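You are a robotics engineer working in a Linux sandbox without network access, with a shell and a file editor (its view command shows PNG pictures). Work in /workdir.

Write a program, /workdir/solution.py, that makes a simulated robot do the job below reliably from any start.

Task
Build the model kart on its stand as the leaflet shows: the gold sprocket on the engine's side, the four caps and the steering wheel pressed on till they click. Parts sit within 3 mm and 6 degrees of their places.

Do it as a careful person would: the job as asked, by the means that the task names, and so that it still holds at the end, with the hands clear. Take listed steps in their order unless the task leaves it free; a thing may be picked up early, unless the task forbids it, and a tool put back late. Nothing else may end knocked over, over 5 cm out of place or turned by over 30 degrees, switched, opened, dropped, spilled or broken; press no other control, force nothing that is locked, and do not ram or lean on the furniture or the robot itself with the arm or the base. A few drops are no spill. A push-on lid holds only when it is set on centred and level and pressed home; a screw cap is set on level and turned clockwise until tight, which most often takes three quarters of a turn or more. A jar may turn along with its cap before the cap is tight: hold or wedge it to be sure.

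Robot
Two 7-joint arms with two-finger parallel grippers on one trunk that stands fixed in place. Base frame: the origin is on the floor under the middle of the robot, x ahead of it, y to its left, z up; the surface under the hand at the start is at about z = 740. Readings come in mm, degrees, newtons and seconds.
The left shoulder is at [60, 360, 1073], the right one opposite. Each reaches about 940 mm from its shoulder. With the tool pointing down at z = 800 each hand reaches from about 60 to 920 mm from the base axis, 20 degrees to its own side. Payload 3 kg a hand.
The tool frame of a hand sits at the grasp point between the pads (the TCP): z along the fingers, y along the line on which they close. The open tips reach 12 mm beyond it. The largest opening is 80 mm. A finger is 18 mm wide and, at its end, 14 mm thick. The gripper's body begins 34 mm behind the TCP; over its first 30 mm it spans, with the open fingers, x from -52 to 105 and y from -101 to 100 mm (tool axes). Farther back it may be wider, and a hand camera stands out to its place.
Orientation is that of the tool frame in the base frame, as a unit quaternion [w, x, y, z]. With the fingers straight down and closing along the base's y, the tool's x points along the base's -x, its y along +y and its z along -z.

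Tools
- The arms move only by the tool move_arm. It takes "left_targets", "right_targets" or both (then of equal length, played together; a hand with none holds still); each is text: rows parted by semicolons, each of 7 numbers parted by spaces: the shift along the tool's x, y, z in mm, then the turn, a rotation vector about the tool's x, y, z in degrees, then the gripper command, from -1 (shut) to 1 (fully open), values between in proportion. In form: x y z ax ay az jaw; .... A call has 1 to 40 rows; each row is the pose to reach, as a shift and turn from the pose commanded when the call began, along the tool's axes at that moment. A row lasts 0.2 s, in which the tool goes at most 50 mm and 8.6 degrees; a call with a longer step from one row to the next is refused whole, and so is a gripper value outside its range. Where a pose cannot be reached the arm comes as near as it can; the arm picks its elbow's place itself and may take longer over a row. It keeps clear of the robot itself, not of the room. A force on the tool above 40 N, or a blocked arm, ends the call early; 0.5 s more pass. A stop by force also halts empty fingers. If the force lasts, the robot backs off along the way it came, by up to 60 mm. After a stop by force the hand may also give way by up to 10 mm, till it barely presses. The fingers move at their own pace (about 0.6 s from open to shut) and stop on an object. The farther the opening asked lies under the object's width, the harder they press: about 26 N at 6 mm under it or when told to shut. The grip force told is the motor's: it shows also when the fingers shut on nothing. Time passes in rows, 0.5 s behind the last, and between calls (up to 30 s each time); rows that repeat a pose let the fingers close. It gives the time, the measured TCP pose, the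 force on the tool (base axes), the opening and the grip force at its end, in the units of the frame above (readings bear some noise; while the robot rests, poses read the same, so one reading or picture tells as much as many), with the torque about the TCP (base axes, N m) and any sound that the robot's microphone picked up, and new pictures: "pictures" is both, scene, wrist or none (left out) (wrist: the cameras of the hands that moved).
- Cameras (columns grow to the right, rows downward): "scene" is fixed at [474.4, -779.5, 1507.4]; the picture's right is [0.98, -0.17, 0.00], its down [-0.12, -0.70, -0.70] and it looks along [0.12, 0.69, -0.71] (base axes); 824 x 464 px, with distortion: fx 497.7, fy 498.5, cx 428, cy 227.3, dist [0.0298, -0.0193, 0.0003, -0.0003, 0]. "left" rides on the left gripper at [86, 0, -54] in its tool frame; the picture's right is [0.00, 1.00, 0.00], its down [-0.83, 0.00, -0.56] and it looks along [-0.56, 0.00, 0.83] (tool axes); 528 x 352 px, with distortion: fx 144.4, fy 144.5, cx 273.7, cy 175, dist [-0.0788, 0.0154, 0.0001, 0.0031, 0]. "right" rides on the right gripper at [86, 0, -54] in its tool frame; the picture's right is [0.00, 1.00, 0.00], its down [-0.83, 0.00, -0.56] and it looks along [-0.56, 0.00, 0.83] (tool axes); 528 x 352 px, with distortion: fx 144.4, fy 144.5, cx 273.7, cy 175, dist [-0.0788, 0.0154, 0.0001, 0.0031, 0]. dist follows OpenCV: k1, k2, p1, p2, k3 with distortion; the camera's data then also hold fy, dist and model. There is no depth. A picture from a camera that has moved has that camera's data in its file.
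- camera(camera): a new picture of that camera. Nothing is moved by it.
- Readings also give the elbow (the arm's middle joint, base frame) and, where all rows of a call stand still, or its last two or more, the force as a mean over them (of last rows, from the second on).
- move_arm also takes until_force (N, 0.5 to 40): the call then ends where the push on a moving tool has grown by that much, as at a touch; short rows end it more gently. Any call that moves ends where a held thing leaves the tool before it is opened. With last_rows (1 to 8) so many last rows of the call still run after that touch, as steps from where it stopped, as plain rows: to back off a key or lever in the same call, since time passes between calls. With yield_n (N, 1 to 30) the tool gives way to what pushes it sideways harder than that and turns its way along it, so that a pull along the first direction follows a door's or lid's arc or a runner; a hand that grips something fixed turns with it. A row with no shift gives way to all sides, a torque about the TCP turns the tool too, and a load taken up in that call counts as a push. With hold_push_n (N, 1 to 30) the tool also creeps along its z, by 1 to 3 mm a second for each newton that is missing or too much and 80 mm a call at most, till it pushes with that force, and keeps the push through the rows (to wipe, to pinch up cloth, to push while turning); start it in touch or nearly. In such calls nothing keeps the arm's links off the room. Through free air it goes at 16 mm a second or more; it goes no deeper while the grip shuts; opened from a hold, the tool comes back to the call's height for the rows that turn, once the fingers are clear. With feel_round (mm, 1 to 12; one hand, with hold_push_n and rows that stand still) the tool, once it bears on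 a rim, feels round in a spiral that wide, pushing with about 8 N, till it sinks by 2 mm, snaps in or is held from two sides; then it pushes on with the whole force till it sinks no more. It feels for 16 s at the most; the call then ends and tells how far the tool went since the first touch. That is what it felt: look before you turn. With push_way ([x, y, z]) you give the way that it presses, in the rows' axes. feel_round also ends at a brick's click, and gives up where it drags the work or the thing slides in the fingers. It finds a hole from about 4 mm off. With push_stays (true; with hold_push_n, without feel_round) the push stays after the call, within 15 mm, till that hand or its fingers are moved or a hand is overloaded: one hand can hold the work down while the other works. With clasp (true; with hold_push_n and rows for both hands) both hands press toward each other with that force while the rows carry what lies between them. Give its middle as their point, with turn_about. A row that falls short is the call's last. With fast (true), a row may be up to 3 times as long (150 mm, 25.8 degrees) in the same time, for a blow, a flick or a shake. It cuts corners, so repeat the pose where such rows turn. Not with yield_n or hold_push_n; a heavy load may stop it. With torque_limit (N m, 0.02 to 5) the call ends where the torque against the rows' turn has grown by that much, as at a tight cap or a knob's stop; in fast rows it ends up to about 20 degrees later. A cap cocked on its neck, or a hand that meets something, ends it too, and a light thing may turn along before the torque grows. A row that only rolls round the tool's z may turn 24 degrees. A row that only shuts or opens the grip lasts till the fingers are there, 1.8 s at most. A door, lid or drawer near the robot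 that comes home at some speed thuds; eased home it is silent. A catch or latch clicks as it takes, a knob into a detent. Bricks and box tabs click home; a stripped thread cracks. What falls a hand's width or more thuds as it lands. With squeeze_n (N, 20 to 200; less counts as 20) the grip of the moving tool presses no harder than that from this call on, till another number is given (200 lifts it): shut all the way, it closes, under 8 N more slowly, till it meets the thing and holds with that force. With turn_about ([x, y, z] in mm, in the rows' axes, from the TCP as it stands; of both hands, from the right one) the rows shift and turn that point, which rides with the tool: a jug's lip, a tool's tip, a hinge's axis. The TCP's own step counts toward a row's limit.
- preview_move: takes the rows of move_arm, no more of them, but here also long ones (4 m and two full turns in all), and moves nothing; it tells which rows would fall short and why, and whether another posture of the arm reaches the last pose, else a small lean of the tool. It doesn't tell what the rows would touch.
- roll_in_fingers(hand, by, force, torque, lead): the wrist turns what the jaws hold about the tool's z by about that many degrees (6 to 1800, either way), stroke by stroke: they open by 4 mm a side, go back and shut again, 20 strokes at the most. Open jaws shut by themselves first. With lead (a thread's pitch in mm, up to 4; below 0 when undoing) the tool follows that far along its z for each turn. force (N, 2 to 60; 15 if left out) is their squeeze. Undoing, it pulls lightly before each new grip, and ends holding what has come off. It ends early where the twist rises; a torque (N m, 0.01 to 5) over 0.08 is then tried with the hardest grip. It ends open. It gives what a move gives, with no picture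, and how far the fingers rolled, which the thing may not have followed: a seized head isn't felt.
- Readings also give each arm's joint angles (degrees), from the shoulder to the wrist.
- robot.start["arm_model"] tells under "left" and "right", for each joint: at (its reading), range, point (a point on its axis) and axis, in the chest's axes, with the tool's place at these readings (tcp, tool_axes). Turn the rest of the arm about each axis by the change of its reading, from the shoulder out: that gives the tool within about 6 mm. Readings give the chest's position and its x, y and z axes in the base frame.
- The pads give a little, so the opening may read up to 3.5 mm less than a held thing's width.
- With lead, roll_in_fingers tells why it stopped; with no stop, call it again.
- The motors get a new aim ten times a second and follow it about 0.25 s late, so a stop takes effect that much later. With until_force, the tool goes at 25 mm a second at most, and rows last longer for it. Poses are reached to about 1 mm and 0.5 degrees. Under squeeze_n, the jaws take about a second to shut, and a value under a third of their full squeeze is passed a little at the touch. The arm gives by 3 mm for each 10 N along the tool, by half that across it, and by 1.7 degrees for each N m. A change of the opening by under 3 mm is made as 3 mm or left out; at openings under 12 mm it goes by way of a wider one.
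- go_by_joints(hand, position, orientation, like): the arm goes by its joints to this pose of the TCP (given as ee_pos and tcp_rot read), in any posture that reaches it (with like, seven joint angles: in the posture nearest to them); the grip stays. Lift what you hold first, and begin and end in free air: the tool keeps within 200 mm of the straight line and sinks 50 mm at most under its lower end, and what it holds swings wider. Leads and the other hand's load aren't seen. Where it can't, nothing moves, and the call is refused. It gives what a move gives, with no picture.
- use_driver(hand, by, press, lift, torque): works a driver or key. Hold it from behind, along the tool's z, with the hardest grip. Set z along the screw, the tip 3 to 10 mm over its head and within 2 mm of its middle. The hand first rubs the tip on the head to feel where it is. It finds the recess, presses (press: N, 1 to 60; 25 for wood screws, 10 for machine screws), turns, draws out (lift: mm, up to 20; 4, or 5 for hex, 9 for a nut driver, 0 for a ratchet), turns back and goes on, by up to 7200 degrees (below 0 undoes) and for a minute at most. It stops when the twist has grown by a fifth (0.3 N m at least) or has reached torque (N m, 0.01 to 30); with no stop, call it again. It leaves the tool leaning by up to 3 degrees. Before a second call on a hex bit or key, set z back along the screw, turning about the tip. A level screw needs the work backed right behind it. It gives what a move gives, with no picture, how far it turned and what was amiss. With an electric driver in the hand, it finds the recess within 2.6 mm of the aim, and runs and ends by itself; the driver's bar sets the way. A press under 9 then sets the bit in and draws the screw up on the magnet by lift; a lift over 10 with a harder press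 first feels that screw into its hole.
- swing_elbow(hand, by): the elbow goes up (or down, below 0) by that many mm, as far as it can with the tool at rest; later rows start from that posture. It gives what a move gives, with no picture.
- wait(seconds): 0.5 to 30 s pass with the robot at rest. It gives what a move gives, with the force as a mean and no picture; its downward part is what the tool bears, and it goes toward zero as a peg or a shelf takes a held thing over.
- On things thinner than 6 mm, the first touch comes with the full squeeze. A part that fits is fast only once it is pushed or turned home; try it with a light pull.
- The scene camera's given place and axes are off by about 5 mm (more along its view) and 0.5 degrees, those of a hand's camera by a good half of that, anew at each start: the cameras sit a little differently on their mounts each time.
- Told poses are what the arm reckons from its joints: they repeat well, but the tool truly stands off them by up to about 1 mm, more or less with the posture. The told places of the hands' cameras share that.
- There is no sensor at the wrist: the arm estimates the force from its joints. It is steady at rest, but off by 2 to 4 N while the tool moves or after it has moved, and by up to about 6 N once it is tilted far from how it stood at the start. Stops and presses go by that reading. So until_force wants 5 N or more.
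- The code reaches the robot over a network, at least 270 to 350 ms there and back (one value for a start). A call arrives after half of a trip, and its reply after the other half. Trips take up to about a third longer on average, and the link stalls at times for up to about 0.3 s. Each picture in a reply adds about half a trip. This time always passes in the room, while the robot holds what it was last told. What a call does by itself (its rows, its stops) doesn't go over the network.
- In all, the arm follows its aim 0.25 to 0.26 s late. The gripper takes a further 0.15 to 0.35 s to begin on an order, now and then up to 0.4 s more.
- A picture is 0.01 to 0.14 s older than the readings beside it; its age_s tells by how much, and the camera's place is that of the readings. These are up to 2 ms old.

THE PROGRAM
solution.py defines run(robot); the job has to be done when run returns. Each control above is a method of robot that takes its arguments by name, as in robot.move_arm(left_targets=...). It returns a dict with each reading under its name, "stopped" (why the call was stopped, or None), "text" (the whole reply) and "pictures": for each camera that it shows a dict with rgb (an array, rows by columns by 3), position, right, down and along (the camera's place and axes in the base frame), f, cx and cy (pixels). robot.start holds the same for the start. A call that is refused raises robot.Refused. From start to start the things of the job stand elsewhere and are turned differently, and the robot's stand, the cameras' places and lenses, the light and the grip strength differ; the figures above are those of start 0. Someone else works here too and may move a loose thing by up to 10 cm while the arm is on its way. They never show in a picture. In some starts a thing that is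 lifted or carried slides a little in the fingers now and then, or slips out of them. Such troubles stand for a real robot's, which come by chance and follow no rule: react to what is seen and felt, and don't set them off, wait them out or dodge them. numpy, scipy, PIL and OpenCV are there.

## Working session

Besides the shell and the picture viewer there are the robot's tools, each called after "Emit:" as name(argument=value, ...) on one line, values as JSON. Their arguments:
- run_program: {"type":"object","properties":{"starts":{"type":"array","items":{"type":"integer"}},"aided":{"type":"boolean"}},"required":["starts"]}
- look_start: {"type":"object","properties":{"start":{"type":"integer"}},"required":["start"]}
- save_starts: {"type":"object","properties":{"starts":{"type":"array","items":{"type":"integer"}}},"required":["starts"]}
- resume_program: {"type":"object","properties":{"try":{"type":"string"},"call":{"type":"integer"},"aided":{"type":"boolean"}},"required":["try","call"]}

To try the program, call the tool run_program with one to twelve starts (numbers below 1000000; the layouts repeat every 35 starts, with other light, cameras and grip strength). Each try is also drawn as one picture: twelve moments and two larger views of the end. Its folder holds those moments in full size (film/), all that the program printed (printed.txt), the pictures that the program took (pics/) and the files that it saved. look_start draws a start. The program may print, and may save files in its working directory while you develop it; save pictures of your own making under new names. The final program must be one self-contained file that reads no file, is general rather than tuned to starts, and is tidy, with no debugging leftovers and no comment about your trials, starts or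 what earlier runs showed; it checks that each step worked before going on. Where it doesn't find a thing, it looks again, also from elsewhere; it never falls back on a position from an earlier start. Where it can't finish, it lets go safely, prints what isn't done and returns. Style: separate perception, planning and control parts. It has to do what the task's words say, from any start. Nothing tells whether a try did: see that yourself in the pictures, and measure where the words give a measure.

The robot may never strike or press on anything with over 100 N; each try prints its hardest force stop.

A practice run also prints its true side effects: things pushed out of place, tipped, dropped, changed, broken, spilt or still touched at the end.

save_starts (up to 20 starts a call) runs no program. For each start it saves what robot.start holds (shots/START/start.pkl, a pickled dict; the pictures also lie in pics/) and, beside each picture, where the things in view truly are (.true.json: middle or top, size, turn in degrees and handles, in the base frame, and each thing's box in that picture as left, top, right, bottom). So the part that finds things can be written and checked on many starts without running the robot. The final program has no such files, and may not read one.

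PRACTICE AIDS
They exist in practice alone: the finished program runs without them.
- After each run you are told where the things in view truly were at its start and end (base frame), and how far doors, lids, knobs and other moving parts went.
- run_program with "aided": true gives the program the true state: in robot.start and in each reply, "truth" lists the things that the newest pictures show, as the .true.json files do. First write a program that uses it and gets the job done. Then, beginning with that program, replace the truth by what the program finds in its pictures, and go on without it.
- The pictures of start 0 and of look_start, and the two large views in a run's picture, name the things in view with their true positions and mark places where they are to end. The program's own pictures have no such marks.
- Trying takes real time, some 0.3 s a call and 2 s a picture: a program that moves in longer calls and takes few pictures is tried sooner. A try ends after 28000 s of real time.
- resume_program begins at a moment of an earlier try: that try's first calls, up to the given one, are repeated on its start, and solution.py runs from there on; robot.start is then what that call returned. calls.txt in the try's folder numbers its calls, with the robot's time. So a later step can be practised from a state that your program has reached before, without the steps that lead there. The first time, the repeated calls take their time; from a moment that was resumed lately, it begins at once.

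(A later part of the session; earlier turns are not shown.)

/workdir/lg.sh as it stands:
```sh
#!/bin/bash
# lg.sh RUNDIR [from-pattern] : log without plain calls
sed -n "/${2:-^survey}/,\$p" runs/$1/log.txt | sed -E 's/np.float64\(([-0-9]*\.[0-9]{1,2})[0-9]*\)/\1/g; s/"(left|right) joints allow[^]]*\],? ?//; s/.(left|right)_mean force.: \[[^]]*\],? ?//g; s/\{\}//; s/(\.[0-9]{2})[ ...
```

```bash
cd /workdir && cat src/20_kit.py | sed -n '1,200p' | cut -c1-220
```

```text
# ======================================================================================
# The kit: shapes of the parts and of the chassis, and where each part belongs
# Each part has the kart's axes (x ahead, y left, z up) and its origin under its sockets.
# ======================================================================================

MAT, WOOD, BLACK, GREY, STEEL, WHITE, RED, ORANGE, YELLOW, GOLD, BLUE, PURPLE, GREEN, PAPER = range(14)


def rear_axle():
    tyre = [(66.3, 17), (67.5, 19), (71, 20), (89.3, 20), (93, 19), (94.2, 17)]
    return [rod(STEEL, "y", [(-66, 2.9), (66, 2.9)], sides=16),
            rod(STEEL, "y", [(-11, 6.2), (11, 6.2)], sides=16),
            rod(GOLD, "y", [(-30.1, 11.9), (-26.2, 11.9)]),
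            rod(BLACK, "y", [(26.2, 9.7), (29, 9.7)]),
            *mirrored("y", rod(STEEL, "y", [(34.5, 5.6), (38.6, 5.6)], sides=16),
                      rod(BLACK, "y", tyre, sides=32),
                      rod(STEEL, "y", [(66.1, 11), (94.5, 11)]))]


def axle_cap():
    return [box(ORANGE, 15, 6, (0, 6.5)),
            prism(ORANGE, "y", 6, [(-14, 7.3), (14, 7.3), (-14, 9.2), (14, 9.2), (-7, 12), (7, 12)], 1)]


def front_wheel():
    tyre = [(14.5, 15), (16.3, 17.5), (21, 18), (28, 18), (32.7, 17.3), (34, 15)]
    return [box(GREY, 7, 7, (0, 14)),
            box(STEEL, 3.4, 3.4, (-0.1, 14.1)),
            rod(STEEL, "y", [(7, 2.6), (15, 2.6)], (0, 0, 7), sides=12),
            rod(BLACK, "y", tyre, (0, 0, 7), sides=32),
            rod(STEEL, "y", [(14.3, 11), (34.2, 11)], (0, 0, 7))]


def kingpin_cap():
    return [rod(YELLOW, "z", [(0, 7.6), (10.4, 7.6), (12.3, 5.5)])]


def seat():
    return [box(BLACK, 21.8, 14.9, (0, 7.6)),
            box(BLACK, (-25.3, 27.3), 21, (7.6, 11.1), 1.6),
            prism(BLACK, "y", 20.4, [(-24, 8.6), (-22, 9), (-32.1, 56.3), (-35, 55.3)], 1),
            *mirrored("y", prism(BLACK, "y", (19, 22.2), [(-23.8, 9), (25, 9), (24.5, 13.3), (-12, 26.2), (-27.3, 25)], 1),
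                      prism(BLACK, "y", (19, 22.2), [(-23.8, 9), (-12, 9), (-12.7, 25), (-27.3, 44.7), (-31.8, 45)], 1))]


def radiator():
    return [box(GREY, 7.8, 13, (0, 7.6)),
            box(GREY, 5, 13, (7.6, 49.5), 1.5),
            rod(BLUE, "z", [(49.5, 3.3), (53.2, 3.3)], sides=16)]


def engine():
    return [box(STEEL, 17, 12, (0, 7.6)),
            box(STEEL, 17, 12, (7.6, 23.2), 2.5),
            box(BLACK, (-10, 13), 11.1, (23, 40)),
            box(RED, (-10, 13), 11, (40, 44), 1),
            rod(GREEN, "x", [(13, 7.1), (26.8, 7.1)], (0, 0, 29.5)),
            rod(WHITE, "z", [(44, 1.6), (49.3, 1.6)], (1.5, 0, 0), sides=12)]


def fuel_tank():
    return [box(WHITE, 13, 11, (0, 7.7)),
            box(WHITE, 13, 12, (7.7, 27.5), 3),
            rod(BLACK, "z", [(27.5, 4.4), (32.2, 4.4)], sides=16)]


def silencer():
    return [box(BLACK, 6.1, 19.2, (0, 7.3)),
            box(BLACK, 4.8, 15, (7.3, 16.6)),
            rod(STEEL, "y", [(-35.8, 3.7), (-28, 8.7), (28, 8.7), (35.8, 3.7)], (0, 0, 23.7)),
            *mirrored("y", rod(BLACK, "y", [(11, 9), (13.9, 9)], (0, 0, 23.7)))]


def steering_column():
    return [box(GREY, 13.9, 8.9, (0, 7.6)),
            box(GREY, (-9, 1), 5, (7.6, 43), 1.4),
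            box(GREY, (-9.9, 1.9), 5.9, (42, 45.5)),
            box(STEEL, (-6, -2), 2, (45.5, 52.5)),
            prism(PURPLE, "y", 5.2, [(7.6, 8.6), (12.5, 8.6), (2, 41), (-1, 41)], 1.2)]


def steering_wheel():
    face = shift(-2.5, 0, 17.2) @ turn(y=-27.8)
    arc = rod(BLACK, "y", [(-3.4, 2.7), (3.4, 2.7)], (18.8, 0, 0), sides=8)
    spoke = box(STEEL, (4.8, 16.6), 2.9, 1.1)
    return [box(BLACK, 5.9, 5.9, (0, 11.5)),
            rod(RED, "z", [(-5.7, 5.3), (2.1, 5.3)], sides=16).moved(face),
            *(arc.moved(face @ turn(z=angle)) for angle in range(0, 360, 18)),
            *(spoke.moved(face @ turn(z=angle)) for angle in (-80, 80, 180))]


def nose_cone():
    return [box(RED, 8.9, 32, (0, 7.6)),
            prism(RED, "z", (7.7, 22.8), [(-7.1, 62.6), (-7.1, -62.6), (4, 62.4), (4, -62.4), (18.6, 33), (18.6, -33)], 3.3),
            *mirrored("y", box(WHITE, (-4, 17.2), (3.9, 10.1), (22.8, 23.3)))]


def number_panel():
    return [box(RED, 13.9, 11.9, (0, 7.6)),
            prism(RED, "y", 13.9, [(-8.8, 9.3), (14.3, 9.3), (14.5, 11.1), (-14.8, 52.2), (-17.1, 51.2)], 1.6),
            prism(YELLOW, "y", 11, [(10.3, 20.6), (9.8, 20.2), (-6, 42.5), (-5.5, 42.9)])]


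def rear_bumper():
    return [box(BLACK, 7.9, 41.7, (0, 7.7)),
            box(BLACK, 8.8, 91.4, (7.8, 20.8), 2.8),
            *mirrored("y", box(BLACK, 8.8, (56, 91.5), (7.8, 27.6), 3.5))]


def side_pod():
    return [box(RED, 41.8, 8.9, (0, 7.7)),
            prism(RED, "z", (7.7, 22.5), [(-47.8, -7), (47.8, -7), (-47.8, 4.7), (47.8, 4.7), (-35, 13.9), (35, 13.9)], 2.8),
            box(WHITE, 35.9, (2.9, 9), (22.5, 22.9))]


def peg(x, y):
    return rod(STEEL, "z", [(0, 2.45), (4.5, 2.45), (7.3, 1.15)], (x, y, 0), sides=12)


def chassis():
    """Its origin lies on the deck."""
    pegs = [(-44, 0), (-18, 0), (13, 0), (27, 0), (46, 0), (60, 0), (81, 0), (95, 0),
            (-34, 34), (-34, 48), (-50, -40), (-30, -40)]
    paired = [(-134, 30), (-110, 12), (119, 24), (-33, 70), (27, 70)]
    return [box(BLUE, (-140.8, -127), 39.8, (-3.6, 0)),
            box(BLUE, (-117.7, -102.4), 29.6, (-3.6, 0)),
            box(BLUE, (-94.8, -67.2), 44, (-3.6, 0)),
            box(BLUE, (72.1, 87.9), 48, (-3.6, 0.1)),
            box(BLUE, (111.2, 126.8), 33.8, (-3.6, 0)),
            box(BLUE, (-42.8, -25.2), (26.7, 53.8), (-3.6, 0)),
            box(BLUE, (-57.8, -22.2), (-52.7, -26.7), (-3.6, 0)),
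            box(GREY, (-59.7, 107.8), 26.7, (-0.8, 0)),
            *(peg(*place) for place in pegs),
            *mirrored("y", *(peg(*place) for place in paired),
                      rod(BLUE, "x", [(-130, 1.9), (120, 1.9)], (0, 28.1, -1.8), sides=12),
                      rod(BLUE, "x", [(-33, 2), (27, 2)], (0, 76, -1.8), sides=12),
                      rod(BLUE, "y", [(28, 2), (71, 2)], (-33, 0, -1.8), sides=12),
                      rod(BLUE, "y", [(28, 2), (71, 2)], (27, 0, -1.8), sides=12),
                      box(BLUE, (-38.8, -27.2), (63.2, 77.8), (-3.6, 0)),
                      box(BLUE, (21.2, 32.8), (63.2, 77.8), (-3.6, 0)),
                      box(BLUE, (-95.9, -66.1), (40, 52), (-3, 10)),
                      prism(BLUE, "y", (40, 52), [(-95.9, 10), (-85, 10), (-85, 14.5), (-86.5, 17.2), (-95.9, 17.2)]),
                      prism(BLUE, "y", (40, 52), [(-66.1, 10), (-77, 10), (-77, 14.5), (-75.5, 17.2), (-66.1, 17.2)]),
                      rod(BLUE, "z", [(17, 2), (19.5, 2), (22.3, 1.1)], (-91, 46, 0), sides=12),
                      rod(BLUE, "z", [(17, 2), (19.5, 2), (22.3, 1.1)], (-71, 46, 0), sides=12),
                      box(BLUE, (72.8, 87.2), (41, 55), (-4, 3.9)),
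                      box(STEEL, (77, 83), (45, 51), (3.9, 17.4)),
                      rod(STEEL, "z", [(17.4, 2.4), (21.5, 2.4), (25, 1.1)], (80, 48, 0), sides=12))]


def stand():
    """In the chassis's frame."""
    return [box(WOOD, (-135, 120), 27.6, (-17, -4)),
            box(WOOD, (-35.2, 25.4), 68.5, (-17, -4)),
            box(WOOD, (56.2, 101.8), 49.8, (-17, -4)),
            box(WOOD, (-107.7, -85), 49.8, (-17, -4)),
            *mirrored("y", box(WOOD, (58.3, 71.1), (30.5, 38.7), (-4, 4.7)),
                      box(WOOD, (88.9, 100.6), (30.5, 38.7), (-4, 4.7)),
                      box(WOOD, (-106.7, -95.3), (30.5, 38.7), (-4, 4.7)))]


def pedals():
    """In the chassis's frame."""
    return mirrored("y", box(STEEL, (90, 102), (17, 27), (0, 11)))


def finger():
    """In the tool's axes, from the middle of its pad's face."""
    return [box(BLACK, 8, (0, 9.8), (-4.8, 11.6)),
            prism(WHITE, "x", 8, [(9.8, 11.5), (14.7, 11.3), (15, -5.3), (9.8, -5.3)]),
            prism(WHITE, "x", 9.6, [(9.8, -4.8), (15.2, -5.3), (26.2, -21.6), (17.6, -22.8)]),
            prism(WHITE, "x", 9.3, [(13, -22), (26.1, -22), (26.4, -40), (11, -40)])]


def palm():
    """The gripper's body with what rides on it, and the end of the arm; in the tool's axes."""
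    levels = [(19, (-101, 100), -34), (23, (-104, 98), -105), (32, (-20, 20), -95)]
    return [Piece(WHITE, [(x, y, z) for half, ends, z in levels for x in (-half, half) for y in ends]),
            box(BLACK, (-53, -28), 16.5, (-78, -42)),
            prism(BLACK, "y", 14, [(74, -61), (98, -46), (111, -68), (89, -83)]),
            prism(BLACK, "y", 6, [(30, -97), (30, -87), (80, -67), (86, -76)]),
            rod(WHITE, "z", [(-150, 46), (-104, 46)], sides=12)]


def holders():
    """What stands on the kit's board besides the stand; in the chassis's frame."""
    posts = [(219, 5.5, 7, 12), (219, 92, 7, 12), (299, -123, 6, 10)]
    return [*(box(WOOD, half, half, (0, high)).moved(shift(x, y, -17)) for x, y, half, high in posts),
            *(box(STEEL, half - 4, half - 4, (high, 2 * high - 1)).moved(shift(x, y, -17)) for x, y, half, high in posts),
            *(box(WOOD, 2.5, 10, (0, 4)).moved(shift(x, y, -17)) for x in (-214, -188) for y in (-32, 129))]


def leaflet():
    """Its origin lies under the middle of its front edge; it leans back along x."""
    return [prism(PAPER, "y", 210, [(0, 0), (4, 0), (138, 264), (134, 265)])]
```

```bash
cd /workdir && ./lg.sh 014_start42 '===== axle cap' | sed '/===== front wheel/,$d' | grep -v -E 'settle|pic ' | cut -c1-200 | tail -14; echo; ./lg.sh 014_start38 '===== kingpin' | sed '/===== seat/,$d' | grep -v -E 'settle|pic ' | cut -c1-200 | tail -18; grep -h -E 'F\[|40 N' runs/014_start37/log.txt | grep -i -E 'above|40 N|force' | grep -v until_force | cut -c1-200
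```

```text
aim [-0.5 0.1 1.7 | 1.1 -0.2 0.2] chassis [-1.8 -1.1 -0.1 | 0.2 -0.4 -0.1]
   #133 t274 move r 3r {'until_force': 7.0} -> [598.4, 64.3, 808.0] F[-0.3, -0.2, 1.7] w29.2  
ready [-2.0 -0.8 9.2 | 0.0 -0.3 0.2]
   #134 t276 move r 3r {'until_force': 7.0} -> [598.5, 66.6, 808.1] F[0.0, 0.4, 0.8] w29.2  
ready [0.2 -0.9 9.3 | -0.2 0.4 -0.4]
   #135 t279 move r 16r {'until_force': 7.0} -> [597.6, 65.7, 799.7] F[0.5, -0.3, 1.8] w29.2 row 14 (right hand): TOUCH; the commanded pose now lies on the row's l 
down [-0.6 0.0 0.9 | -0.1 0.1 0.1] [ 0.5 -0.3  1.8]
   #136 t283 move r 15r {'until_force': 28} -> [598.3, 66.0, 799.5] F[-1.6, -1.9, 2.7] w29.2 row 14 (right hand): TOUCH; the commanded pose now lies on the row's l 
pressed [-0.3 -0.7 0.7 | -0.2 0.1 -0.3] [-1.6 -1.9  2.7] 1
   #137 t285 move r 1r  -> [598.2, 65.9, 799.4] F[1.1, 0.2, -1.2] w41.5  
   #138 t286 move r 4r  -> [599.1, 65.3, 823.7] F[1.9, 1.3, -2.3] w41.5  
after [0.1 0.1 1.5 | 0.6 0.3 0.3] 0.8 at 597.9 66.4 792.2 yaw 90 tilt 1
   #140 t288 move r 1r  -> [599.9, 63.1, 824.7] F[0.8, 1.0, -1.6] w41.5  
== checkpoint 140 fitted 3 real 282 cpu 36 MB 342

   #301 t581 move r 26r  -> [547.2, -96.1, 826.3] F[1.9, 1.0, 0.8] w13.9  
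   #302 t583 move r 6r {'until_force': 7.0} -> [547.4, -95.5, 812.2] F[1.4, 0.8, 1.5] w13.9  
in hand [0.2 -0.0 -0.2 | 0.0 -0.4 0.0] 0.72 42 at 548.3 -94.9 804.0 yaw 90 tilt 1
chassis [-1.1 1.6 -0.8 | -0.3 0.0 0.1] 0.65 3858
aim [-0.0 0.4 1.4 | 0.5 -0.1 0.0] chassis [-1.1 1.6 -0.8 | -0.3 0.0 0.1]
   #304 t585 move r 3r {'until_force': 7.0} -> [547.3, -95.6, 809.4] F[1.2, 1.4, 1.2] w13.9  
ready [-0.7 1.7 9.5 | -0.2 0.3 0.1]
   #305 t586 move r 3r {'until_force': 7.0} -> [549.2, -94.8, 808.2] F[0.4, 1.1, 1.8] w13.9  
ready [0.1 -0.2 8.3 | -0.2 0.3 0.1]
   #306 t589 move r 15r {'until_force': 7.0} -> [549.3, -95.1, 806.5] F[-0.1, 1.4, 2.8] w13.9 row 7 (right hand): TOUCH; the commanded pose now lies on the row's li 
down [-0.1 -0.3 6.6 | 0.0 -0.2 0.1] [-0.1  1.4  2.8]
   #307 t594 move r 21r {'until_force': 28} -> [553.5, -95.2, 798.7] F[4.3, -2.4, 24.1] w13.9  
pressed [-0.2 -4.7 -1.2 | -0.4 -0.2 -0.0] [ 4.3 -2.4 24.1] 3
   #308 t595 move r 1r  -> [553.3, -95.1, 798.8] F[1.2, 0.9, 0.0] w25.8  
   #309 t597 move r 4r  -> [549.7, -94.2, 813.0] F[1.6, 0.3, 0.7] w25.8  
after [0.0 -0.1 -1.0 | -0.0 0.1 0.0] 0.14 at 548.7 -94.8 790.4 yaw 90 tilt 0
   #311 t598 move r 1r  -> [545.3, -97.2, 825.9] F[1.8, 0.6, -0.2] w25.8  
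== checkpoint 311 fitted 7 real 474 cpu 68 MB 343
   #134 t268 move l 1r  -> [652.1, 114.6, 798.1] F[0.5, 0.4, -1.0] w40.7  {'stops so far': '1, the hardest at 40 N'}
   #135 t269 move l 4r  -> [652.2, 115.3, 822.5] F[0.3, 1.6, -1.1] w40.7  {'stops so far': '1, the hardest at 40 N'}
   #137 t271 move l 1r  -> [649.0, 115.6, 823.7] F[0.2, 0.7, -0.5] w40.7  {'stops so far': '1, the hardest at 40 N'}
   #138 t279 move l 32r  -> [430.7, 500.6, 1049.4] F[0.3, -0.1, -1.0] w79.6  {'stops so far': '1, the hardest at 40 N'}
   #139 t287 move r 32r  -> [711.4, -240.2, 837.6] F[1.8, -0.6, 0.0] w79.9  {'stops so far': '1, the hardest at 40 N'}
   #141 t289 move r 5r  -> [713.1, -119.9, 837.5] F[2.0, -0.7, 1.6] w79.9  {'stops so far': '1, the hardest at 40 N'}
   #143 t292 move r 4r  -> [741.8, -179.4, 800.9] F[3.0, 1.6, 0.5] w55.1  {'stops so far': '1, the hardest at 40 N'}
   #147 t298 move r 1r  -> [739.7, -181.0, 776.3] F[2.8, 1.6, 2.1] w40.3  {'stops so far': '1, the hardest at 40 N'}
   #148 t300 move r 3r  -> [739.1, -180.4, 800.7] F[1.5, 0.1, -1.3] w40.3  {'stops so far': '1, the hardest at 40 N'}
   #149 t301 move r 1r  -> [739.7, -179.8, 815.7] F[0.9, -1.3, -0.1] w40.3  {'stops so far': '1, the hardest at 40 N'}
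   #151 t306 move r 15r  -> [760.5, -42.5, 811.3] F[2.2, 0.9, 0.6] w40.3  {'stops so far': '1, the hardest at 40 N'}
   #159 t320 move r 1r  -> [755.7, -42.2, 787.9] F[2.4, -0.6, 0.9] w52.6  {'stops so far': '1, the hardest at 40 N'}
   #160 t322 move r 4r  -> [755.1, -42.5, 813.0] F[4.5, -2.1, -1.4] w52.6  {'stops so far': '1, the hardest at 40 N'}
   #162 t323 move r 1r  -> [760.4, -43.5, 810.7] F[1.6, -0.1, -0.4] w52.6  {'stops so far': '1, the hardest at 40 N'}
   #163 t328 move r 15r  -> [814.6, -90.0, 847.8] F[2.0, -0.2, -0.1] w79.6  {'stops so far': '1, the hardest at 40 N'}
   #165 t330 move r 5r  -> [816.0, -209.7, 839.9] F[2.9, -0.7, -0.2] w79.6  {'stops so far': '1, the hardest at 40 N'}
   #167 t333 move r 5r  -> [802.9, -142.8, 800.6] F[1.7, -0.4, 0.9] w55.4  {'stops so far': '1, the hardest at 40 N'}
   #170 t338 move r 1r  -> [802.6, -143.4, 775.9] F[2.3, -2.0, 0.5] w40.3  {'stops so far': '1, the hardest at 40 N'}
   #171 t340 move r 3r  -> [804.0, -143.1, 800.7] F[2.2, -0.4, 0.2] w40.3  {'stops so far': '1, the hardest at 40 N'}
   #172 t341 move r 1r  -> [803.0, -142.2, 816.4] F[4.1, -0.7, -0.5] w40.3  {'stops so far': '1, the hardest at 40 N'}
   #174 t345 move r 14r  -> [631.5, -43.4, 811.5] F[1.7, -1.1, 1.1] w40.3  {'stops so far': '1, the hardest at 40 N'}
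   #180 t358 move r 1r  -> [631.8, -43.3, 787.2] F[2.2, -1.1, 1.7] w52.6  {'stops so far': '1, the hardest at 40 N'}
   #181 t359 move r 4r  -> [631.9, -42.8, 812.6] F[2.2, -1.4, -1.2] w52.6  {'stops so far': '1, the hardest at 40 N'}
   #183 t361 move r 1r  -> [633.3, -44.5, 810.8] F[1.6, -0.2, -0.9] w52.6  {'stops so far': '1, the hardest at 40 N'}
   #184 t366 move r 14r  -> [685.6, -247.4, 825.5] F[2.4, -0.7, 1.9] w79.6  {'stops so far': '1, the hardest at 40 N'}
   #186 t368 move r 5r  -> [684.0, -367.5, 826.5] F[3.8, 1.0, 0.9] w79.6  {'stops so far': '1, the hardest at 40 N'}
   #188 t371 move r 4r  -> [652.4, -307.5, 789.9] F[1.6, -0.8, -0.1] w28.8  {'stops so far': '1, the hardest at 40 N'}
   #191 t375 move r 1r  -> [652.3, -307.2, 764.5] F[2.0, -0.9, 1.6] w14.0  {'stops so far': '1, the hardest at 40 N'}
   #192 t377 move r 3r  -> [651.9, -307.3, 789.3] F[3.1, -1.3, -0.8] w14.0  {'stops so far': '1, the hardest at 40 N'}
   #193 t378 move r 1r  -> [652.2, -308.3, 805.3] F[1.9, -0.8, -0.1] w14.0  {'stops so far': '1, the hardest at 40 N'}
   #195 t381 move r 9r  -> [740.8, -45.6, 823.7] F[2.5, -3.5, 0.3] w14.0  {'stops so far': '1, the hardest at 40 N'}
   #202 t396 move r 1r  -> [743.8, -45.9, 800.7] F[1.7, -2.1, 0.9] w25.9  {'stops so far': '1, the hardest at 40 N'}
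   #203 t398 move r 4r  -> [741.7, -45.9, 812.6] F[3.4, -0.8, -0.6] w25.9  {'stops so far': '1, the hardest at 40 N'}
   #205 t399 move r 1r  -> [742.3, -46.7, 824.1] F[2.2, -0.5, 0.1] w25.9  {'stops so far': '1, the hardest at 40 N'}
   #206 t402 move r 7r  -> [651.2, -214.6, 826.5] F[1.8, -0.1, -0.6] w79.9  {'stops so far': '1, the hardest at 40 N'}
   #208 t404 move r 5r  -> [650.5, -334.1, 825.3] F[0.9, -0.1, 2.3] w79.9  {'stops so far': '1, the hardest at 40 N'}
   #210 t407 move r 4r  -> [617.6, -274.7, 789.4] F[3.5, -1.4, 1.9] w28.8  {'stops so far': '1, the hardest at 40 N'}
   #214 t413 move r 1r  -> [618.2, -274.0, 764.7] F[2.8, -0.9, 2.1] w14.0  {'stops so far': '1, the hardest at 40 N'}
   #215 t415 move r 3r  -> [618.0, -275.3, 789.9] F[1.7, 0.2, -1.8] w14.0  {'stops so far': '1, the hardest at 40 N'}
   #216 t416 move r 1r  -> [618.9, -274.1, 805.4] F[2.3, -0.3, -1.3] w14.0  {'stops so far': '1, the hardest at 40 N'}
   #218 t419 move r 8r  -> [645.3, -44.5, 823.1] F[3.7, -1.2, 1.0] w14.0  {'stops so far': '1, the hardest at 40 N'}
   #225 t434 move r 1r  -> [648.3, -46.5, 800.3] F[0.9, -0.9, 2.2] w25.9  {'stops so far': '1, the hardest at 40 N'}
   #226 t436 move r 4r  -> [647.1, -46.1, 813.7] F[2.9, -0.3, -1.1] w25.9  {'stops so far': '1, the hardest at 40 N'}
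   #228 t437 move r 1r  -> [645.5, -46.0, 824.2] F[0.5, -2.5, -0.9] w25.9  {'stops so far': '1, the hardest at 40 N'}
   #229 t443 move r 19r  -> [429.1, -499.4, 1048.4] F[0.9, 2.1, -1.1] w79.6  {'stops so far': '1, the hardest at 40 N'}
   #230 t451 move l 33r  -> [841.4, 365.9, 825.4] F[1.4, 0.1, -0.6] w79.6  {'stops so far': '1, the hardest at 40 N'}
   #232 t453 move l 5r  -> [840.5, 247.4, 828.2] F[0.8, 1.1, -0.8] w79.6  {'stops so far': '1, the hardest at 40 N'}
   #234 t456 move l 4r  -> [880.7, 302.9, 790.5] F[0.9, 0.7, 1.2] w58.7  {'stops so far': '1, the hardest at 40 N'}
   #238 t463 move l 1r  -> [882.5, 302.4, 764.8] F[0.4, 1.8, 0.5] w44.3  {'stops so far': '1, the hardest at 40 N'}
   #239 t464 move l 3r  -> [882.6, 302.2, 789.4] F[1.4, 1.9, -1.9] w44.3  {'stops so far': '1, the hardest at 40 N'}
   #240 t466 move l 1r  -> [882.2, 302.2, 806.4] F[0.4, 0.6, -1.1] w44.3  {'stops so far': '1, the hardest at 40 N'}
   #242 t470 move l 15r  -> [692.1, 57.6, 815.0] F[0.5, 0.8, -1.1] w44.3  {'stops so far': '1, the hardest at 40 N'}
   #250 t482 move l 1r  -> [696.8, 60.2, 791.8] F[0.3, 0.8, -1.1] w55.4  {'stops so far': '1, the hardest at 40 N'}
   #251 t484 move l 4r  -> [697.4, 60.2, 816.3] F[-0.4, 0.2, 0.6] w55.4  {'stops so far': '1, the hardest at 40 N'}
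   #253 t485 move l 1r  -> [693.9, 56.4, 815.5] F[0.3, 1.1, 0.9] w55.4  {'stops so far': '1, the hardest at 40 N'}
   #254 t491 move l 15r  -> [849.5, 310.7, 846.1] F[1.1, 0.9, -0.3] w79.9  {'stops so far': '1, the hardest at 40 N'}
   #256 t493 move l 5r  -> [851.2, 429.6, 845.5] F[0.1, 1.5, -0.8] w79.9  {'stops so far': '1, the hardest at 40 N'}
   #258 t497 move l 4r  -> [812.5, 367.9, 818.1] F[1.7, 1.7, 0.4] w23.8  {'stops so far': '1, the hardest at 40 N'}
   #261 t502 move l 1r  -> [812.7, 368.7, 780.1] F[0.7, 0.5, -0.5] w9.4  {'stops so far': '1, the hardest at 40 N'}
   #262 t503 move l 3r  -> [812.8, 369.4, 805.2] F[0.7, 0.7, -1.5] w9.4  {'stops so far': '1, the hardest at 40 N'}
   #263 t504 move l 1r  -> [812.1, 368.7, 819.0] F[-0.1, 0.6, -0.9] w9.4  {'stops so far': '1, the hardest at 40 N'}
   #265 t511 move l 27r  -> [739.8, 68.3, 833.2] F[1.6, 0.8, -1.0] w9.4  {'stops so far': '1, the hardest at 40 N'}
   #273 t524 move l 1r  -> [738.6, 69.0, 797.8] F[-0.2, 0.3, 0.5] w21.6  {'stops so far': '1, the hardest at 40 N'}
   #274 t526 move l 4r  -> [738.5, 68.8, 822.5] F[1.0, 0.2, -0.3] w21.6  {'stops so far': '1, the hardest at 40 N'}
   #276 t527 move l 1r  -> [735.9, 69.7, 832.6] F[0.7, 2.1, 0.2] w21.6  {'stops so far': '1, the hardest at 40 N'}
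   #277 t535 move l 27r  -> [758.0, 264.9, 844.5] F[1.4, 1.4, -0.4] w79.9  {'stops so far': '1, the hardest at 40 N'}
   #279 t537 move l 5r  -> [757.5, 384.9, 843.4] F[0.2, 2.0, -0.2] w79.9  {'stops so far': '1, the hardest at 40 N'}
   #281 t540 move l 4r  -> [724.9, 324.8, 815.8] F[-0.3, 1.5, 0.2] w35.6  {'stops so far': '1, the hardest at 40 N'}
   #284 t544 move l 1r  -> [725.0, 324.8, 791.0] F[0.6, 1.5, -0.2] w22.3  {'stops so far': '1, the hardest at 40 N'}
   #285 t546 move l 3r  -> [725.0, 324.6, 815.6] F[0.7, 0.5, -1.1] w22.3  {'stops so far': '1, the hardest at 40 N'}
   #286 t547 move l 1r  -> [724.2, 325.2, 829.2] F[-0.3, 1.5, -1.3] w22.3  {'stops so far': '1, the hardest at 40 N'}
   #288 t552 move l 16r  -> [657.4, 65.5, 867.7] F[0.6, 0.8, -0.3] w22.3  {'stops so far': '1, the hardest at 40 N'}
   #296 t564 move l 1r  -> [657.4, 65.3, 815.4] F[-0.5, 1.7, 1.3] w33.1  {'stops so far': '1, the hardest at 40 N'}
   #297 t566 move l 4r  -> [657.6, 65.6, 840.1] F[0.5, 1.3, -0.8] w33.1  {'stops so far': '1, the hardest at 40 N'}
   #299 t568 move l 1r  -> [656.4, 64.9, 868.0] F[0.0, 0.9, 0.3] w33.1  {'stops so far': '1, the hardest at 40 N'}
   #300 t573 move l 19r  -> [427.6, 499.8, 1049.5] F[0.7, 0.4, -0.8] w79.9  {'stops so far': '1, the hardest at 40 N'}
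   #301 t578 move r 18r  -> [840.7, -324.1, 1047.8] F[1.1, 0.1, 0.9] w79.6  {'right hand out of reach, approached as far as the arm can': 'row 11 (row 11: joint 1 at its end (1 is at the shoulder); sh
   #302 t581 move r 12r  -> [430.3, -348.2, 1049.4] F[0.8, 0.4, 1.1] w79.6  {'stops so far': '1, the hardest at 40 N'}
   #303 t584 go_b r 1r {'hand': 'right'} -> [430.0, -350.0, 1050.3] F[3.4, -2.0, 1.0] w79.6  {'stops so far': '1, the hardest at 40 N'}
   #304 t588 move r 18r  -> [843.5, -320.8, 1051.5] F[0.4, -0.6, 1.5] w79.6  {'right hand out of reach, approached as far as the arm can': 'row 11 (row 11: the arm is stretched; short by 10.0 mm and 0
   #305 t591 move r 10r  -> [793.1, -214.2, 836.4] F[2.3, -0.1, 0.9] w79.6  {'stops so far': '1, the hardest at 40 N'}
   #307 t595 move r 5r  -> [792.6, -285.7, 793.1] F[3.0, -1.3, -0.3] w38.2  {'stops so far': '1, the hardest at 40 N'}
   #310 t599 move r 1r  -> [792.2, -286.1, 768.9] F[1.4, 0.4, 1.1] w23.4  {'stops so far': '1, the hardest at 40 N'}
   #311 t601 move r 3r  -> [791.3, -285.9, 793.5] F[2.1, -0.1, -0.1] w23.4  {'stops so far': '1, the hardest at 40 N'}
   #312 t602 move r 1r  -> [792.6, -285.6, 807.9] F[1.2, -1.1, -0.1] w23.4  {'stops so far': '1, the hardest at 40 N'}
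   #314 t605 move r 10r  -> [697.5, -18.1, 810.6] F[2.7, -2.3, 1.6] w23.4  {'stops so far': '1, the hardest at 40 N'}
   #322 t618 move r 1r  -> [694.5, -20.1, 786.5] F[1.8, -0.7, 1.7] w35.6  {'stops so far': '1, the hardest at 40 N'}
   #323 t619 move r 4r  -> [694.7, -20.7, 811.4] F[2.5, -0.3, -1.2] w35.6  {'stops so far': '1, the hardest at 40 N'}
   #325 t621 move r 1r  -> [697.6, -17.9, 811.1] F[2.4, -0.4, 0.1] w35.6  {'stops so far': '1, the hardest at 40 N'}
   #326 t626 move r 21r  -> [428.4, -499.1, 1049.8] F[4.1, 0.9, -1.2] w79.9  {'stops so far': '1, the hardest at 40 N'}
   #327 t631 move l 19r  -> [630.2, 516.1, 817.6] F[1.2, 0.4, -0.5] w79.9  {'stops so far': '1, the hardest at 40 N'}
   #329 t633 move l 5r  -> [749.4, 516.5, 817.6] F[0.7, 0.9, -0.4] w79.9  {'stops so far': '1, the hardest at 40 N'}
   #331 t640 move l 27r  -> [749.6, 446.7, 817.8] F[1.3, 0.8, 0.2] w79.9  {'stops so far': '1, the hardest at 40 N'}
   #333 t643 move l 5r  -> [629.1, 445.3, 817.5] F[0.3, 0.9, 0.4] w79.9  {'stops so far': '1, the hardest at 40 N'}
   #335 t650 move l 26r  -> [692.5, 491.0, 780.5] F[-1.4, -1.2, 0.0] w79.9  {'stops so far': '1, the hardest at 40 N'}
   #338 t655 move l 1r  -> [693.2, 492.8, 755.2] F[-0.8, -0.3, 2.5] w71.3  {'stops so far': '1, the hardest at 40 N'}
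   #339 t656 move l 3r  -> [692.7, 492.4, 779.3] F[0.4, 0.5, -0.8] w71.3  {'stops so far': '1, the hardest at 40 N'}
   #340 t658 move l 1r  -> [693.2, 492.0, 795.7] F[1.0, -0.1, -0.3] w71.3  {'stops so far': '1, the hardest at 40 N'}
   #342 t664 move l 26r  -> [695.1, 151.9, 817.4] F[0.7, 0.4, -0.2] w71.3  {'stops so far': '1, the hardest at 40 N'}
   #348 t674 move l 1r  -> [696.8, 149.5, 798.3] F[0.7, -0.5, 0.1] w79.9  {'stops so far': '1, the hardest at 40 N'}
   #349 t676 move l 4r  -> [696.7, 149.6, 822.7] F[0.7, 0.8, -1.3] w79.9  {'stops so far': '1, the hardest at 40 N'}
   #351 t677 move l 1r  -> [694.0, 150.1, 820.9] F[0.8, 0.9, -0.4] w79.9  {'stops so far': '1, the hardest at 40 N'}
   #352 t683 move l 20r  -> [427.5, 498.9, 1049.4] F[0.4, 0.2, 0.5] w79.9  {'stops so far': '1, the hardest at 40 N'}
   #353 t690 move r 28r  -> [638.9, -283.6, 845.4] F[2.1, -0.5, -0.3] w79.9  {'stops so far': '1, the hardest at 40 N'}
   #355 t692 move r 5r  -> [700.8, -179.9, 846.1] F[0.2, -1.3, -1.9] w79.9  {'stops so far': '1, the hardest at 40 N'}
   #357 t695 move r 4r  -> [700.9, -248.4, 817.6] F[2.4, -0.8, 1.1] w24.1  {'stops so far': '1, the hardest at 40 N'}
   #361 t702 move r 1r  -> [699.4, -249.1, 779.7] F[2.9, -0.1, -0.2] w10.4  {'stops so far': '1, the hardest at 40 N'}
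   #362 t703 move r 3r  -> [698.5, -248.2, 804.9] F[3.3, -1.0, -1.0] w10.4  {'stops so far': '1, the hardest at 40 N'}
   #363 t704 move r 1r  -> [698.5, -248.5, 819.2] F[1.8, -0.4, 0.3] w10.4  {'stops so far': '1, the hardest at 40 N'}
   #365 t708 move r 12r  -> [696.1, 13.8, 829.1] F[2.9, -1.7, 0.1] w10.4  {'stops so far': '1, the hardest at 40 N'}
   #373 t721 move r 1r  -> [694.1, 13.9, 798.5] F[2.0, 1.1, 1.3] w21.6  {'stops so far': '1, the hardest at 40 N'}
   #374 t722 move r 4r  -> [694.4, 14.0, 823.3] F[0.6, 0.2, -1.0] w21.6  {'stops so far': '1, the hardest at 40 N'}
   #376 t724 move r 1r  -> [695.3, 13.7, 828.2] F[2.3, -0.6, -1.1] w21.6  {'stops so far': '1, the hardest at 40 N'}
   #377 t727 move r 8r  -> [633.2, -227.2, 842.6] F[1.3, -1.0, -1.8] w79.9  {'stops so far': '1, the hardest at 40 N'}
   #379 t730 move r 5r  -> [514.4, -226.9, 845.0] F[1.9, -1.3, 0.0] w79.9  {'stops so far': '1, the hardest at 40 N'}
   #381 t733 move r 4r  -> [573.4, -260.6, 805.0] F[4.5, -0.5, 0.5] w56.9  {'stops so far': '1, the hardest at 40 N'}
   #385 t739 move r 1r  -> [572.3, -259.2, 780.5] F[3.0, 0.7, 0.1] w42.5  {'stops so far': '1, the hardest at 40 N'}
   #386 t741 move r 3r  -> [572.2, -260.3, 805.8] F[2.3, -0.5, -1.4] w42.5  {'stops so far': '1, the hardest at 40 N'}
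   #387 t742 move r 1r  -> [572.0, -259.3, 820.6] F[2.1, 1.1, -0.5] w42.5  {'stops so far': '1, the hardest at 40 N'}
   #389 t745 move r 10r  -> [695.7, 19.2, 857.6] F[-0.2, -0.6, -1.0] w42.5  {'stops so far': '1, the hardest at 40 N'}
   #396 t761 move r 1r  -> [694.6, 23.1, 834.9] F[3.5, -1.0, 0.8] w53.3  {'stops so far': '1, the hardest at 40 N'}
   #397 t762 move r 4r  -> [693.6, 22.0, 846.0] F[1.1, -1.2, -1.4] w53.3  {'stops so far': '1, the hardest at 40 N'}
   #399 t764 move r 1r  -> [696.2, 18.6, 856.4] F[2.1, -1.2, -0.5] w53.3  {'stops so far': '1, the hardest at 40 N'}
   #400 t768 move r 11r  -> [681.3, -333.8, 828.8] F[1.2, 0.2, -0.6] w79.9  {'stops so far': '1, the hardest at 40 N'}
   #402 t770 move r 5r  -> [624.3, -437.6, 827.4] F[1.1, -0.3, 0.7] w79.9  {'stops so far': '1, the hardest at 40 N'}
   #404 t774 move r 4r  -> [663.7, -391.3, 800.1] F[2.5, 0.9, -0.4] w46.1  {'stops so far': '1, the hardest at 40 N'}
   #408 t780 move r 1r  -> [662.0, -392.3, 775.0] F[1.7, -1.5, -0.1] w32.0  {'stops so far': '1, the hardest at 40 N'}
   #409 t782 move r 3r  -> [662.5, -391.4, 800.1] F[0.7, -1.2, -1.0] w32.0  {'stops so far': '1, the hardest at 40 N'}
   #410 t783 move r 1r  -> [661.6, -392.9, 815.9] F[1.2, -0.7, -4.0] w32.0  {'stops so far': '1, the hardest at 40 N'}
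   #412 t789 move r 23r  -> [721.0, -93.6, 816.7] F[0.3, -1.2, 0.8] w32.0  {'stops so far': '1, the hardest at 40 N'}
   #418 t799 move r 1r  -> [721.5, -93.3, 792.1] F[3.0, 0.5, -0.5] w48.2  {'stops so far': '1, the hardest at 40 N'}
   #419 t800 move r 4r  -> [721.1, -93.2, 816.4] F[3.5, 0.0, -0.7] w48.2  {'stops so far': '1, the hardest at 40 N'}
   #421 t802 move r 1r  -> [720.7, -94.0, 816.4] F[2.5, -1.5, -2.5] w48.2  {'stops so far': '1, the hardest at 40 N'}
   #422 t812 move r 31r  -> [758.6, -24.6, 848.0] F[1.2, -1.7, 0.5] w79.9  {'stops so far': '1, the hardest at 40 N'}
   #424 t814 move r 5r  -> [819.5, -126.4, 845.6] F[1.5, 0.6, 1.7] w79.9  {'stops so far': '1, the hardest at 40 N'}
   #426 t827 move r 40r  -> [816.1, -76.0, 846.6] F[2.4, -1.2, 0.1] w42.1  {'stops so far': '1, the hardest at 40 N'}
   #427 t829 move r 5r  -> [814.5, -74.0, 824.2] F[2.4, -0.1, 0.7] w42.1  {'stops so far': '1, the hardest at 40 N'}
   #431 t835 move r 1r  -> [814.7, -73.8, 799.4] F[1.2, 0.4, 1.7] w27.4  {'stops so far': '1, the hardest at 40 N'}
   #432 t837 move r 3r  -> [814.9, -74.3, 824.5] F[4.2, 0.0, -1.5] w27.4  {'stops so far': '1, the hardest at 40 N'}
   #433 t838 move r 1r  -> [815.0, -73.7, 839.5] F[2.6, -0.6, -0.8] w27.4  {'stops so far': '1, the hardest at 40 N'}
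   #435 t846 move r 31r  -> [694.5, -35.6, 846.6] F[1.0, 0.2, -1.5] w27.4  {'stops so far': '1, the hardest at 40 N'}
   #443 t858 move r 1r  -> [694.5, -36.4, 817.1] F[0.9, 0.0, 0.5] w38.2  {'stops so far': '1, the hardest at 40 N'}
   #444 t860 move r 4r  -> [694.4, -36.4, 841.7] F[0.6, -0.5, -2.7] w38.2  {'stops so far': '1, the hardest at 40 N'}
   #446 t861 move r 1r  -> [695.6, -36.6, 847.8] F[2.5, -0.7, -0.6] w38.2  {'stops so far': '1, the hardest at 40 N'}
   #447 t868 move r 19r  -> [431.1, -501.2, 1048.9] F[1.7, 0.3, -0.8] w79.9  {'stops so far': '1, the hardest at 40 N'}
   #448 t873 move l 20r  -> [509.8, 424.4, 831.5] F[0.7, 2.1, -1.0] w79.9  {'stops so far': '1, the hardest at 40 N'}
   #450 t875 move l 5r  -> [627.5, 425.0, 831.6] F[0.2, 1.9, 0.2] w79.9  {'stops so far': '1, the hardest at 40 N'}
   #452 t880 move l 4r  -> [574.9, 410.2, 803.3] F[-0.7, 0.9, -1.3] w31.7  {'stops so far': '1, the hardest at 40 N'}
   #455 t885 move l 1r  -> [575.9, 411.1, 773.7] F[-0.1, 1.3, 1.0] w17.6  {'stops so far': '1, the hardest at 40 N'}
   #456 t886 move l 3r  -> [576.4, 411.2, 799.0] F[0.2, 0.6, -1.1] w17.6  {'stops so far': '1, the hardest at 40 N'}
   #457 t887 move l 1r  -> [575.5, 412.3, 814.4] F[0.0, 1.8, -2.0] w17.6  {'stops so far': '1, the hardest at 40 N'}
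   #459 t892 move l 16r  -> [645.0, 166.9, 816.2] F[0.7, 1.6, -0.2] w17.6  {'stops so far': '1, the hardest at 40 N'}
   #465 t902 move l 1r  -> [645.7, 168.2, 784.2] F[-0.9, 1.3, -0.3] w28.8  {'stops so far': '1, the hardest at 40 N'}
   #466 t904 move l 4r  -> [645.3, 168.2, 809.3] F[0.3, 1.6, -0.6] w28.8  {'stops so far': '1, the hardest at 40 N'}
   #468 t906 move l 1r  -> [643.1, 168.4, 816.3] F[-0.4, 2.1, -1.0] w28.8  {'stops so far': '1, the hardest at 40 N'}
   #469 t912 move l 16r  -> [615.3, -94.0, 831.6] F[-0.2, 1.0, -1.3] w79.6  {'stops so far': '1, the hardest at 40 N'}
   #471 t914 move l 5r  -> [494.9, -94.2, 831.0] F[0.4, 1.1, -0.3] w79.6  {'stops so far': '1, the hardest at 40 N'}
   #473 t918 move l 4r  -> [556.9, -47.7, 801.4] F[-0.2, 1.2, -0.2] w40.3  {'stops so far': '1, the hardest at 40 N'}
   #477 t924 move l 1r  -> [557.9, -47.3, 776.3] F[-0.3, 0.9, -0.4] w25.9  {'stops so far': '1, the hardest at 40 N'}
   #478 t926 move l 3r  -> [556.6, -46.7, 801.2] F[0.3, 1.4, -1.4] w25.9  {'stops so far': '1, the hardest at 40 N'}
   #479 t927 move l 1r  -> [558.1, -47.2, 816.9] F[-0.7, 1.8, -1.7] w25.9  {'stops so far': '1, the hardest at 40 N'}
   #481 t930 move l 10r  -> [767.8, 45.5, 847.2] F[0.1, 1.3, -0.5] w25.9  {'stops so far': '1, the hardest at 40 N'}
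   #487 t942 move l 1r  -> [769.6, 48.1, 794.9] F[-0.2, 1.4, -0.4] w33.1  {'stops so far': '1, the hardest at 40 N'}
   #488 t944 move l 4r  -> [769.6, 49.3, 819.8] F[0.9, 1.3, -0.8] w33.1  {'stops so far': '1, the hardest at 40 N'}
   #490 t945 move l 1r  -> [767.7, 45.1, 846.9] F[0.4, 2.2, -0.4] w33.1  {'stops so far': '1, the hardest at 40 N'}
   #491 t949 move l 10r  -> [574.2, 295.8, 823.4] F[0.4, 0.9, -1.1] w79.6  {'stops so far': '1, the hardest at 40 N'}
   #493 t952 move l 5r  -> [455.6, 296.0, 822.1] F[-0.4, 1.4, -0.4] w79.6  {'stops so far': '1, the hardest at 40 N'}
   #495 t955 move l 6r  -> [515.0, 339.1, 794.9] F[-0.8, 0.5, 0.2] w40.7  {'stops so far': '1, the hardest at 40 N'}
   #499 t961 move l 1r  -> [515.6, 339.9, 769.8] F[-0.3, 0.2, 0.8] w25.9  {'stops so far': '1, the hardest at 40 N'}
   #500 t963 move l 3r  -> [516.0, 339.9, 794.6] F[0.5, 1.0, -1.1] w25.9  {'stops so far': '1, the hardest at 40 N'}
   #501 t964 move l 1r  -> [516.0, 339.7, 809.5] F[0.4, 1.7, -0.9] w25.9  {'stops so far': '1, the hardest at 40 N'}
   #503 t971 move l 28r  -> [620.1, 27.3, 844.9] F[1.0, 0.9, 0.2] w25.9  {'stops so far': '1, the hardest at 40 N'}
   #511 t984 move l 1r  -> [623.1, 28.6, 797.4] F[-0.4, 1.5, -0.8] w37.1  {'stops so far': '1, the hardest at 40 N'}
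   #512 t986 move l 4r  -> [623.6, 28.6, 822.1] F[0.4, 1.4, -0.5] w37.1  {'stops so far': '1, the hardest at 40 N'}
   #514 t987 move l 1r  -> [620.7, 29.7, 844.6] F[0.2, 1.4, -2.0] w37.1  {'stops so far': '1, the hardest at 40 N'}
   #515 t992 move l 20r  -> [430.5, 500.3, 1048.8] F[0.7, 0.5, -0.3] w79.9  {'stops so far': '1, the hardest at 40 N'}
   #516 t994 move r 3r  -> [430.2, -500.2, 1049.4] F[3.6, 0.5, 2.7] w79.9  {'stops so far': '1, the hardest at 40 N'}
```

```bash
cd /workdir && ./lg.sh 014_start37 '===== fuel' | sed '/===== silencer/,$d' | grep -v -E 'settle|pic ' | cut -c1-220 | head -14; cat src/60_reach.py; grep -h settle runs/014_start*/log.txt | python3 -c "
import sys,re,numpy as np
a=np.array([[float(x) for x in re.findall(r'-?\d+\.\d+',l)] for l in sys.stdin]); print(a.shape, np.percentile(np.abs(a),[50,90,99],axis=0).round(2))"
```

```text
===== fuel tank
   #300 t573 move l 19r  -> [427.6, 499.8, 1049.5] F[0.7, 0.4, -0.8] w79.9  {'stops so far': '1, the hardest at 40 N'}
   #301 t578 move r 18r  -> [840.7, -324.1, 1047.8] F[1.1, 0.1, 0.9] w79.6  {'right hand out of reach, approached as far as the arm can': 'row 11 (row 11: joint 1 at its end (1 is at the shoulder); short by 12.0 mm and 1
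go failed right (212.91, 0.65) [163.3 -73.1 -95.2  31.7 -76.9 101.6 -14. ]
   #302 t581 move r 12r  -> [430.3, -348.2, 1049.4] F[0.8, 0.4, 1.1] w79.6  {'stops so far': '1, the hardest at 40 N'}
   #303 t584 go_b r 1r {'hand': 'right'} -> [430.0, -350.0, 1050.3] F[3.4, -2.0, 1.0] w79.6  {'stops so far': '1, the hardest at 40 N'}
   #304 t588 move r 18r  -> [843.5, -320.8, 1051.5] F[0.4, -0.6, 1.5] w79.6  {'right hand out of reach, approached as far as the arm can': 'row 11 (row 11: the arm is stretched; short by 10.0 mm and 0.0 degrees)', 'stops
   #305 t591 move r 10r  -> [793.1, -214.2, 836.4] F[2.3, -0.1, 0.9] w79.6  {'stops so far': '1, the hardest at 40 N'}
examine fuel tank (1.54, array([1.4, 0.3]), 'at 792.2 -285.9 764.9 yaw 44 tilt 0 TRUE  tank [-0.2  0.9  1.1] yaw -137.0 tilt 0')
plan fuel tank ('right', True, 0.8, 24.00, 38.00, 35.00, '[792.2 -285.9 768.3 | 67.3 -167.0 0.0]', '[0.0 -0.0 19.5 | 180.0 -0.0 0.0]')
   #307 t595 move r 5r  -> [792.6, -285.7, 793.1] F[3.0, -1.3, -0.3] w38.2  {'stops so far': '1, the hardest at 40 N'}
confirm [0.4 0.6 0.2 | -0.2 -0.0 -0.6] 0.5 [-0.1 0.5 0.4 | -0.0 -0.0 -0.6] 0.61 at 791.7 -285.6 765.4 yaw 43 tilt 0 TRUE  tank [0.3 0.6 0.6] yaw -137.0 tilt 0
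   #309 t598 move r 9r {'until_force': 7.0} -> [792.2, -285.9, 769.0] F[0.7, -0.5, 1.9] w38.2  {'stops so far': '1, the hardest at 40 N'}
   #310 t599 move r 1r  -> [792.2, -286.1, 768.9] F[1.4, 0.4, 1.1] w23.4  {'stops so far': '1, the hardest at 40 N'}
# ======================================================================================
# Planning: what an arm can reach
# ======================================================================================

HANDS = ("left", "right")
SIDE = {"left": 1, "right": -1}
DOWN = turn(y=180)
STRAIGHT_ELBOW = 30


class Kinematics:
    """The joints of one arm."""

    def __init__(self, start, hand):
        model = start["arm_model"][hand]
        chest = frame(start["chest position"], np.transpose(start["chest axes"]))
        self.at = np.array(model["at"])
        self.low, self.high = np.transpose(model["range"])
        self.points = carry(chest, model["point"])
        self.axes = unit(model["axis"]) @ chest[:3, :3].T
        self.tool = chest @ frame(model["tcp"], Rotation.from_matrix(np.transpose(model["tool_axes"])).as_matrix())
        self.shoulder = self.points[0]

    def forward(self, joints):
        """Tool poses for rows of joint angles, and their change with each joint (per degree)."""
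        poses = np.tile(np.eye(4), (len(joints), 1, 1))
        axes, points = [], []
        for k in range(7):
            axes.append(poses[:, :3, :3] @ self.axes[k])
            points.append(poses[:, :3, :3] @ self.points[k] + poses[:, :3, 3])
            poses = poses @ turns_about(np.outer(joints[:, k] - self.at[k], self.axes[k]), self.points[k])
        poses = poses @ self.tool
        axes, levers = np.stack(axes, axis=2), poses[:, :3, 3, None] - np.stack(points, axis=2)
        return poses, np.concatenate([np.radians(np.cross(axes, levers, axis=1)), axes], axis=1)

    def solve(self, goals):
        """Joint angles with the elbow up for tool poses, and how awkward each is (infinite: out of reach)."""
        goals = np.asarray(goals)
        wrists = goals[:, :3, 3] - 200 * goals[:, :3, 2] - self.shoulder
        joints = np.tile([0.0, 20, 0, 110, 0, 50, -45], (len(goals), 1))
        joints[:, 0] = np.degrees(np.arctan2(wrists[:, 1], wrists[:, 0])) * self.axes[0, 2]
        poses, slopes = self.forward(joints)
        spin = np.transpose(poses[:, :3, :3], (0, 2, 1)) @ goals[:, :3, :3]
        twist = np.arctan2(spin[:, 1, 0] - spin[:, 0, 1], spin[:, 0, 0] + spin[:, 1, 1])
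        joints[:, 6] += np.degrees(twist) * np.sign(dot(slopes[:, 3:, 6], poses[:, :3, 2]))
        scale, stiff = np.array([1, 1, 1, 5, 5, 5.0]), np.array([1, 1, 0.15, 1, 1, 1, 1])
        for _ in range(24):
            joints = np.clip(joints, self.low + 5, self.high - 5)
            poses, slopes = self.forward(joints)
            miss = np.c_[goals[:, :3, 3] - poses[:, :3, 3], rotvec(goals @ inverse(poses))]
            slopes = slopes * scale[:, None] * stiff
            across = np.transpose(slopes, (0, 2, 1))
            step = (across @ np.linalg.solve(slopes @ across + 0.3 * np.eye(6), (miss * scale)[..., None]))[..., 0]
            joints = joints + step * stiff / np.maximum(1, np.abs(step).max(1, keepdims=True) / 20)
        slack = np.minimum(joints - self.low, self.high - joints)
        slack[:, 3] = np.minimum(slack[:, 3], 1.2 * (joints[:, 3] - STRAIGHT_ELBOW))
        awkward = (np.maximum(0, 1 - slack / 35) ** 2).sum(1) + (joints[:, 2] / 60) ** 2
        reached = (np.linalg.norm(miss * scale, axis=1) < 2) & (slack.min(1) > 3)
        return joints, np.where(reached, awkward, np.inf)

    def wrists(self, joints):
        """Where the middle of the wrist is for rows of joint angles."""
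        poses = np.tile(np.eye(4), (len(joints), 1, 1))
        for k in range(4):
            poses = poses @ turns_about(np.outer(joints[:, k] - self.at[k], self.axes[k]), self.points[k])
        return carry(poses, self.points[5])


(749, 7) [[0.5  0.4  0.2  0.1  0.1  0.   0.04]
 [1.6  1.2  0.5  0.1  0.1  0.1  0.1 ]
 [2.   1.7  0.75 0.2  0.2  0.2  0.12]]
```

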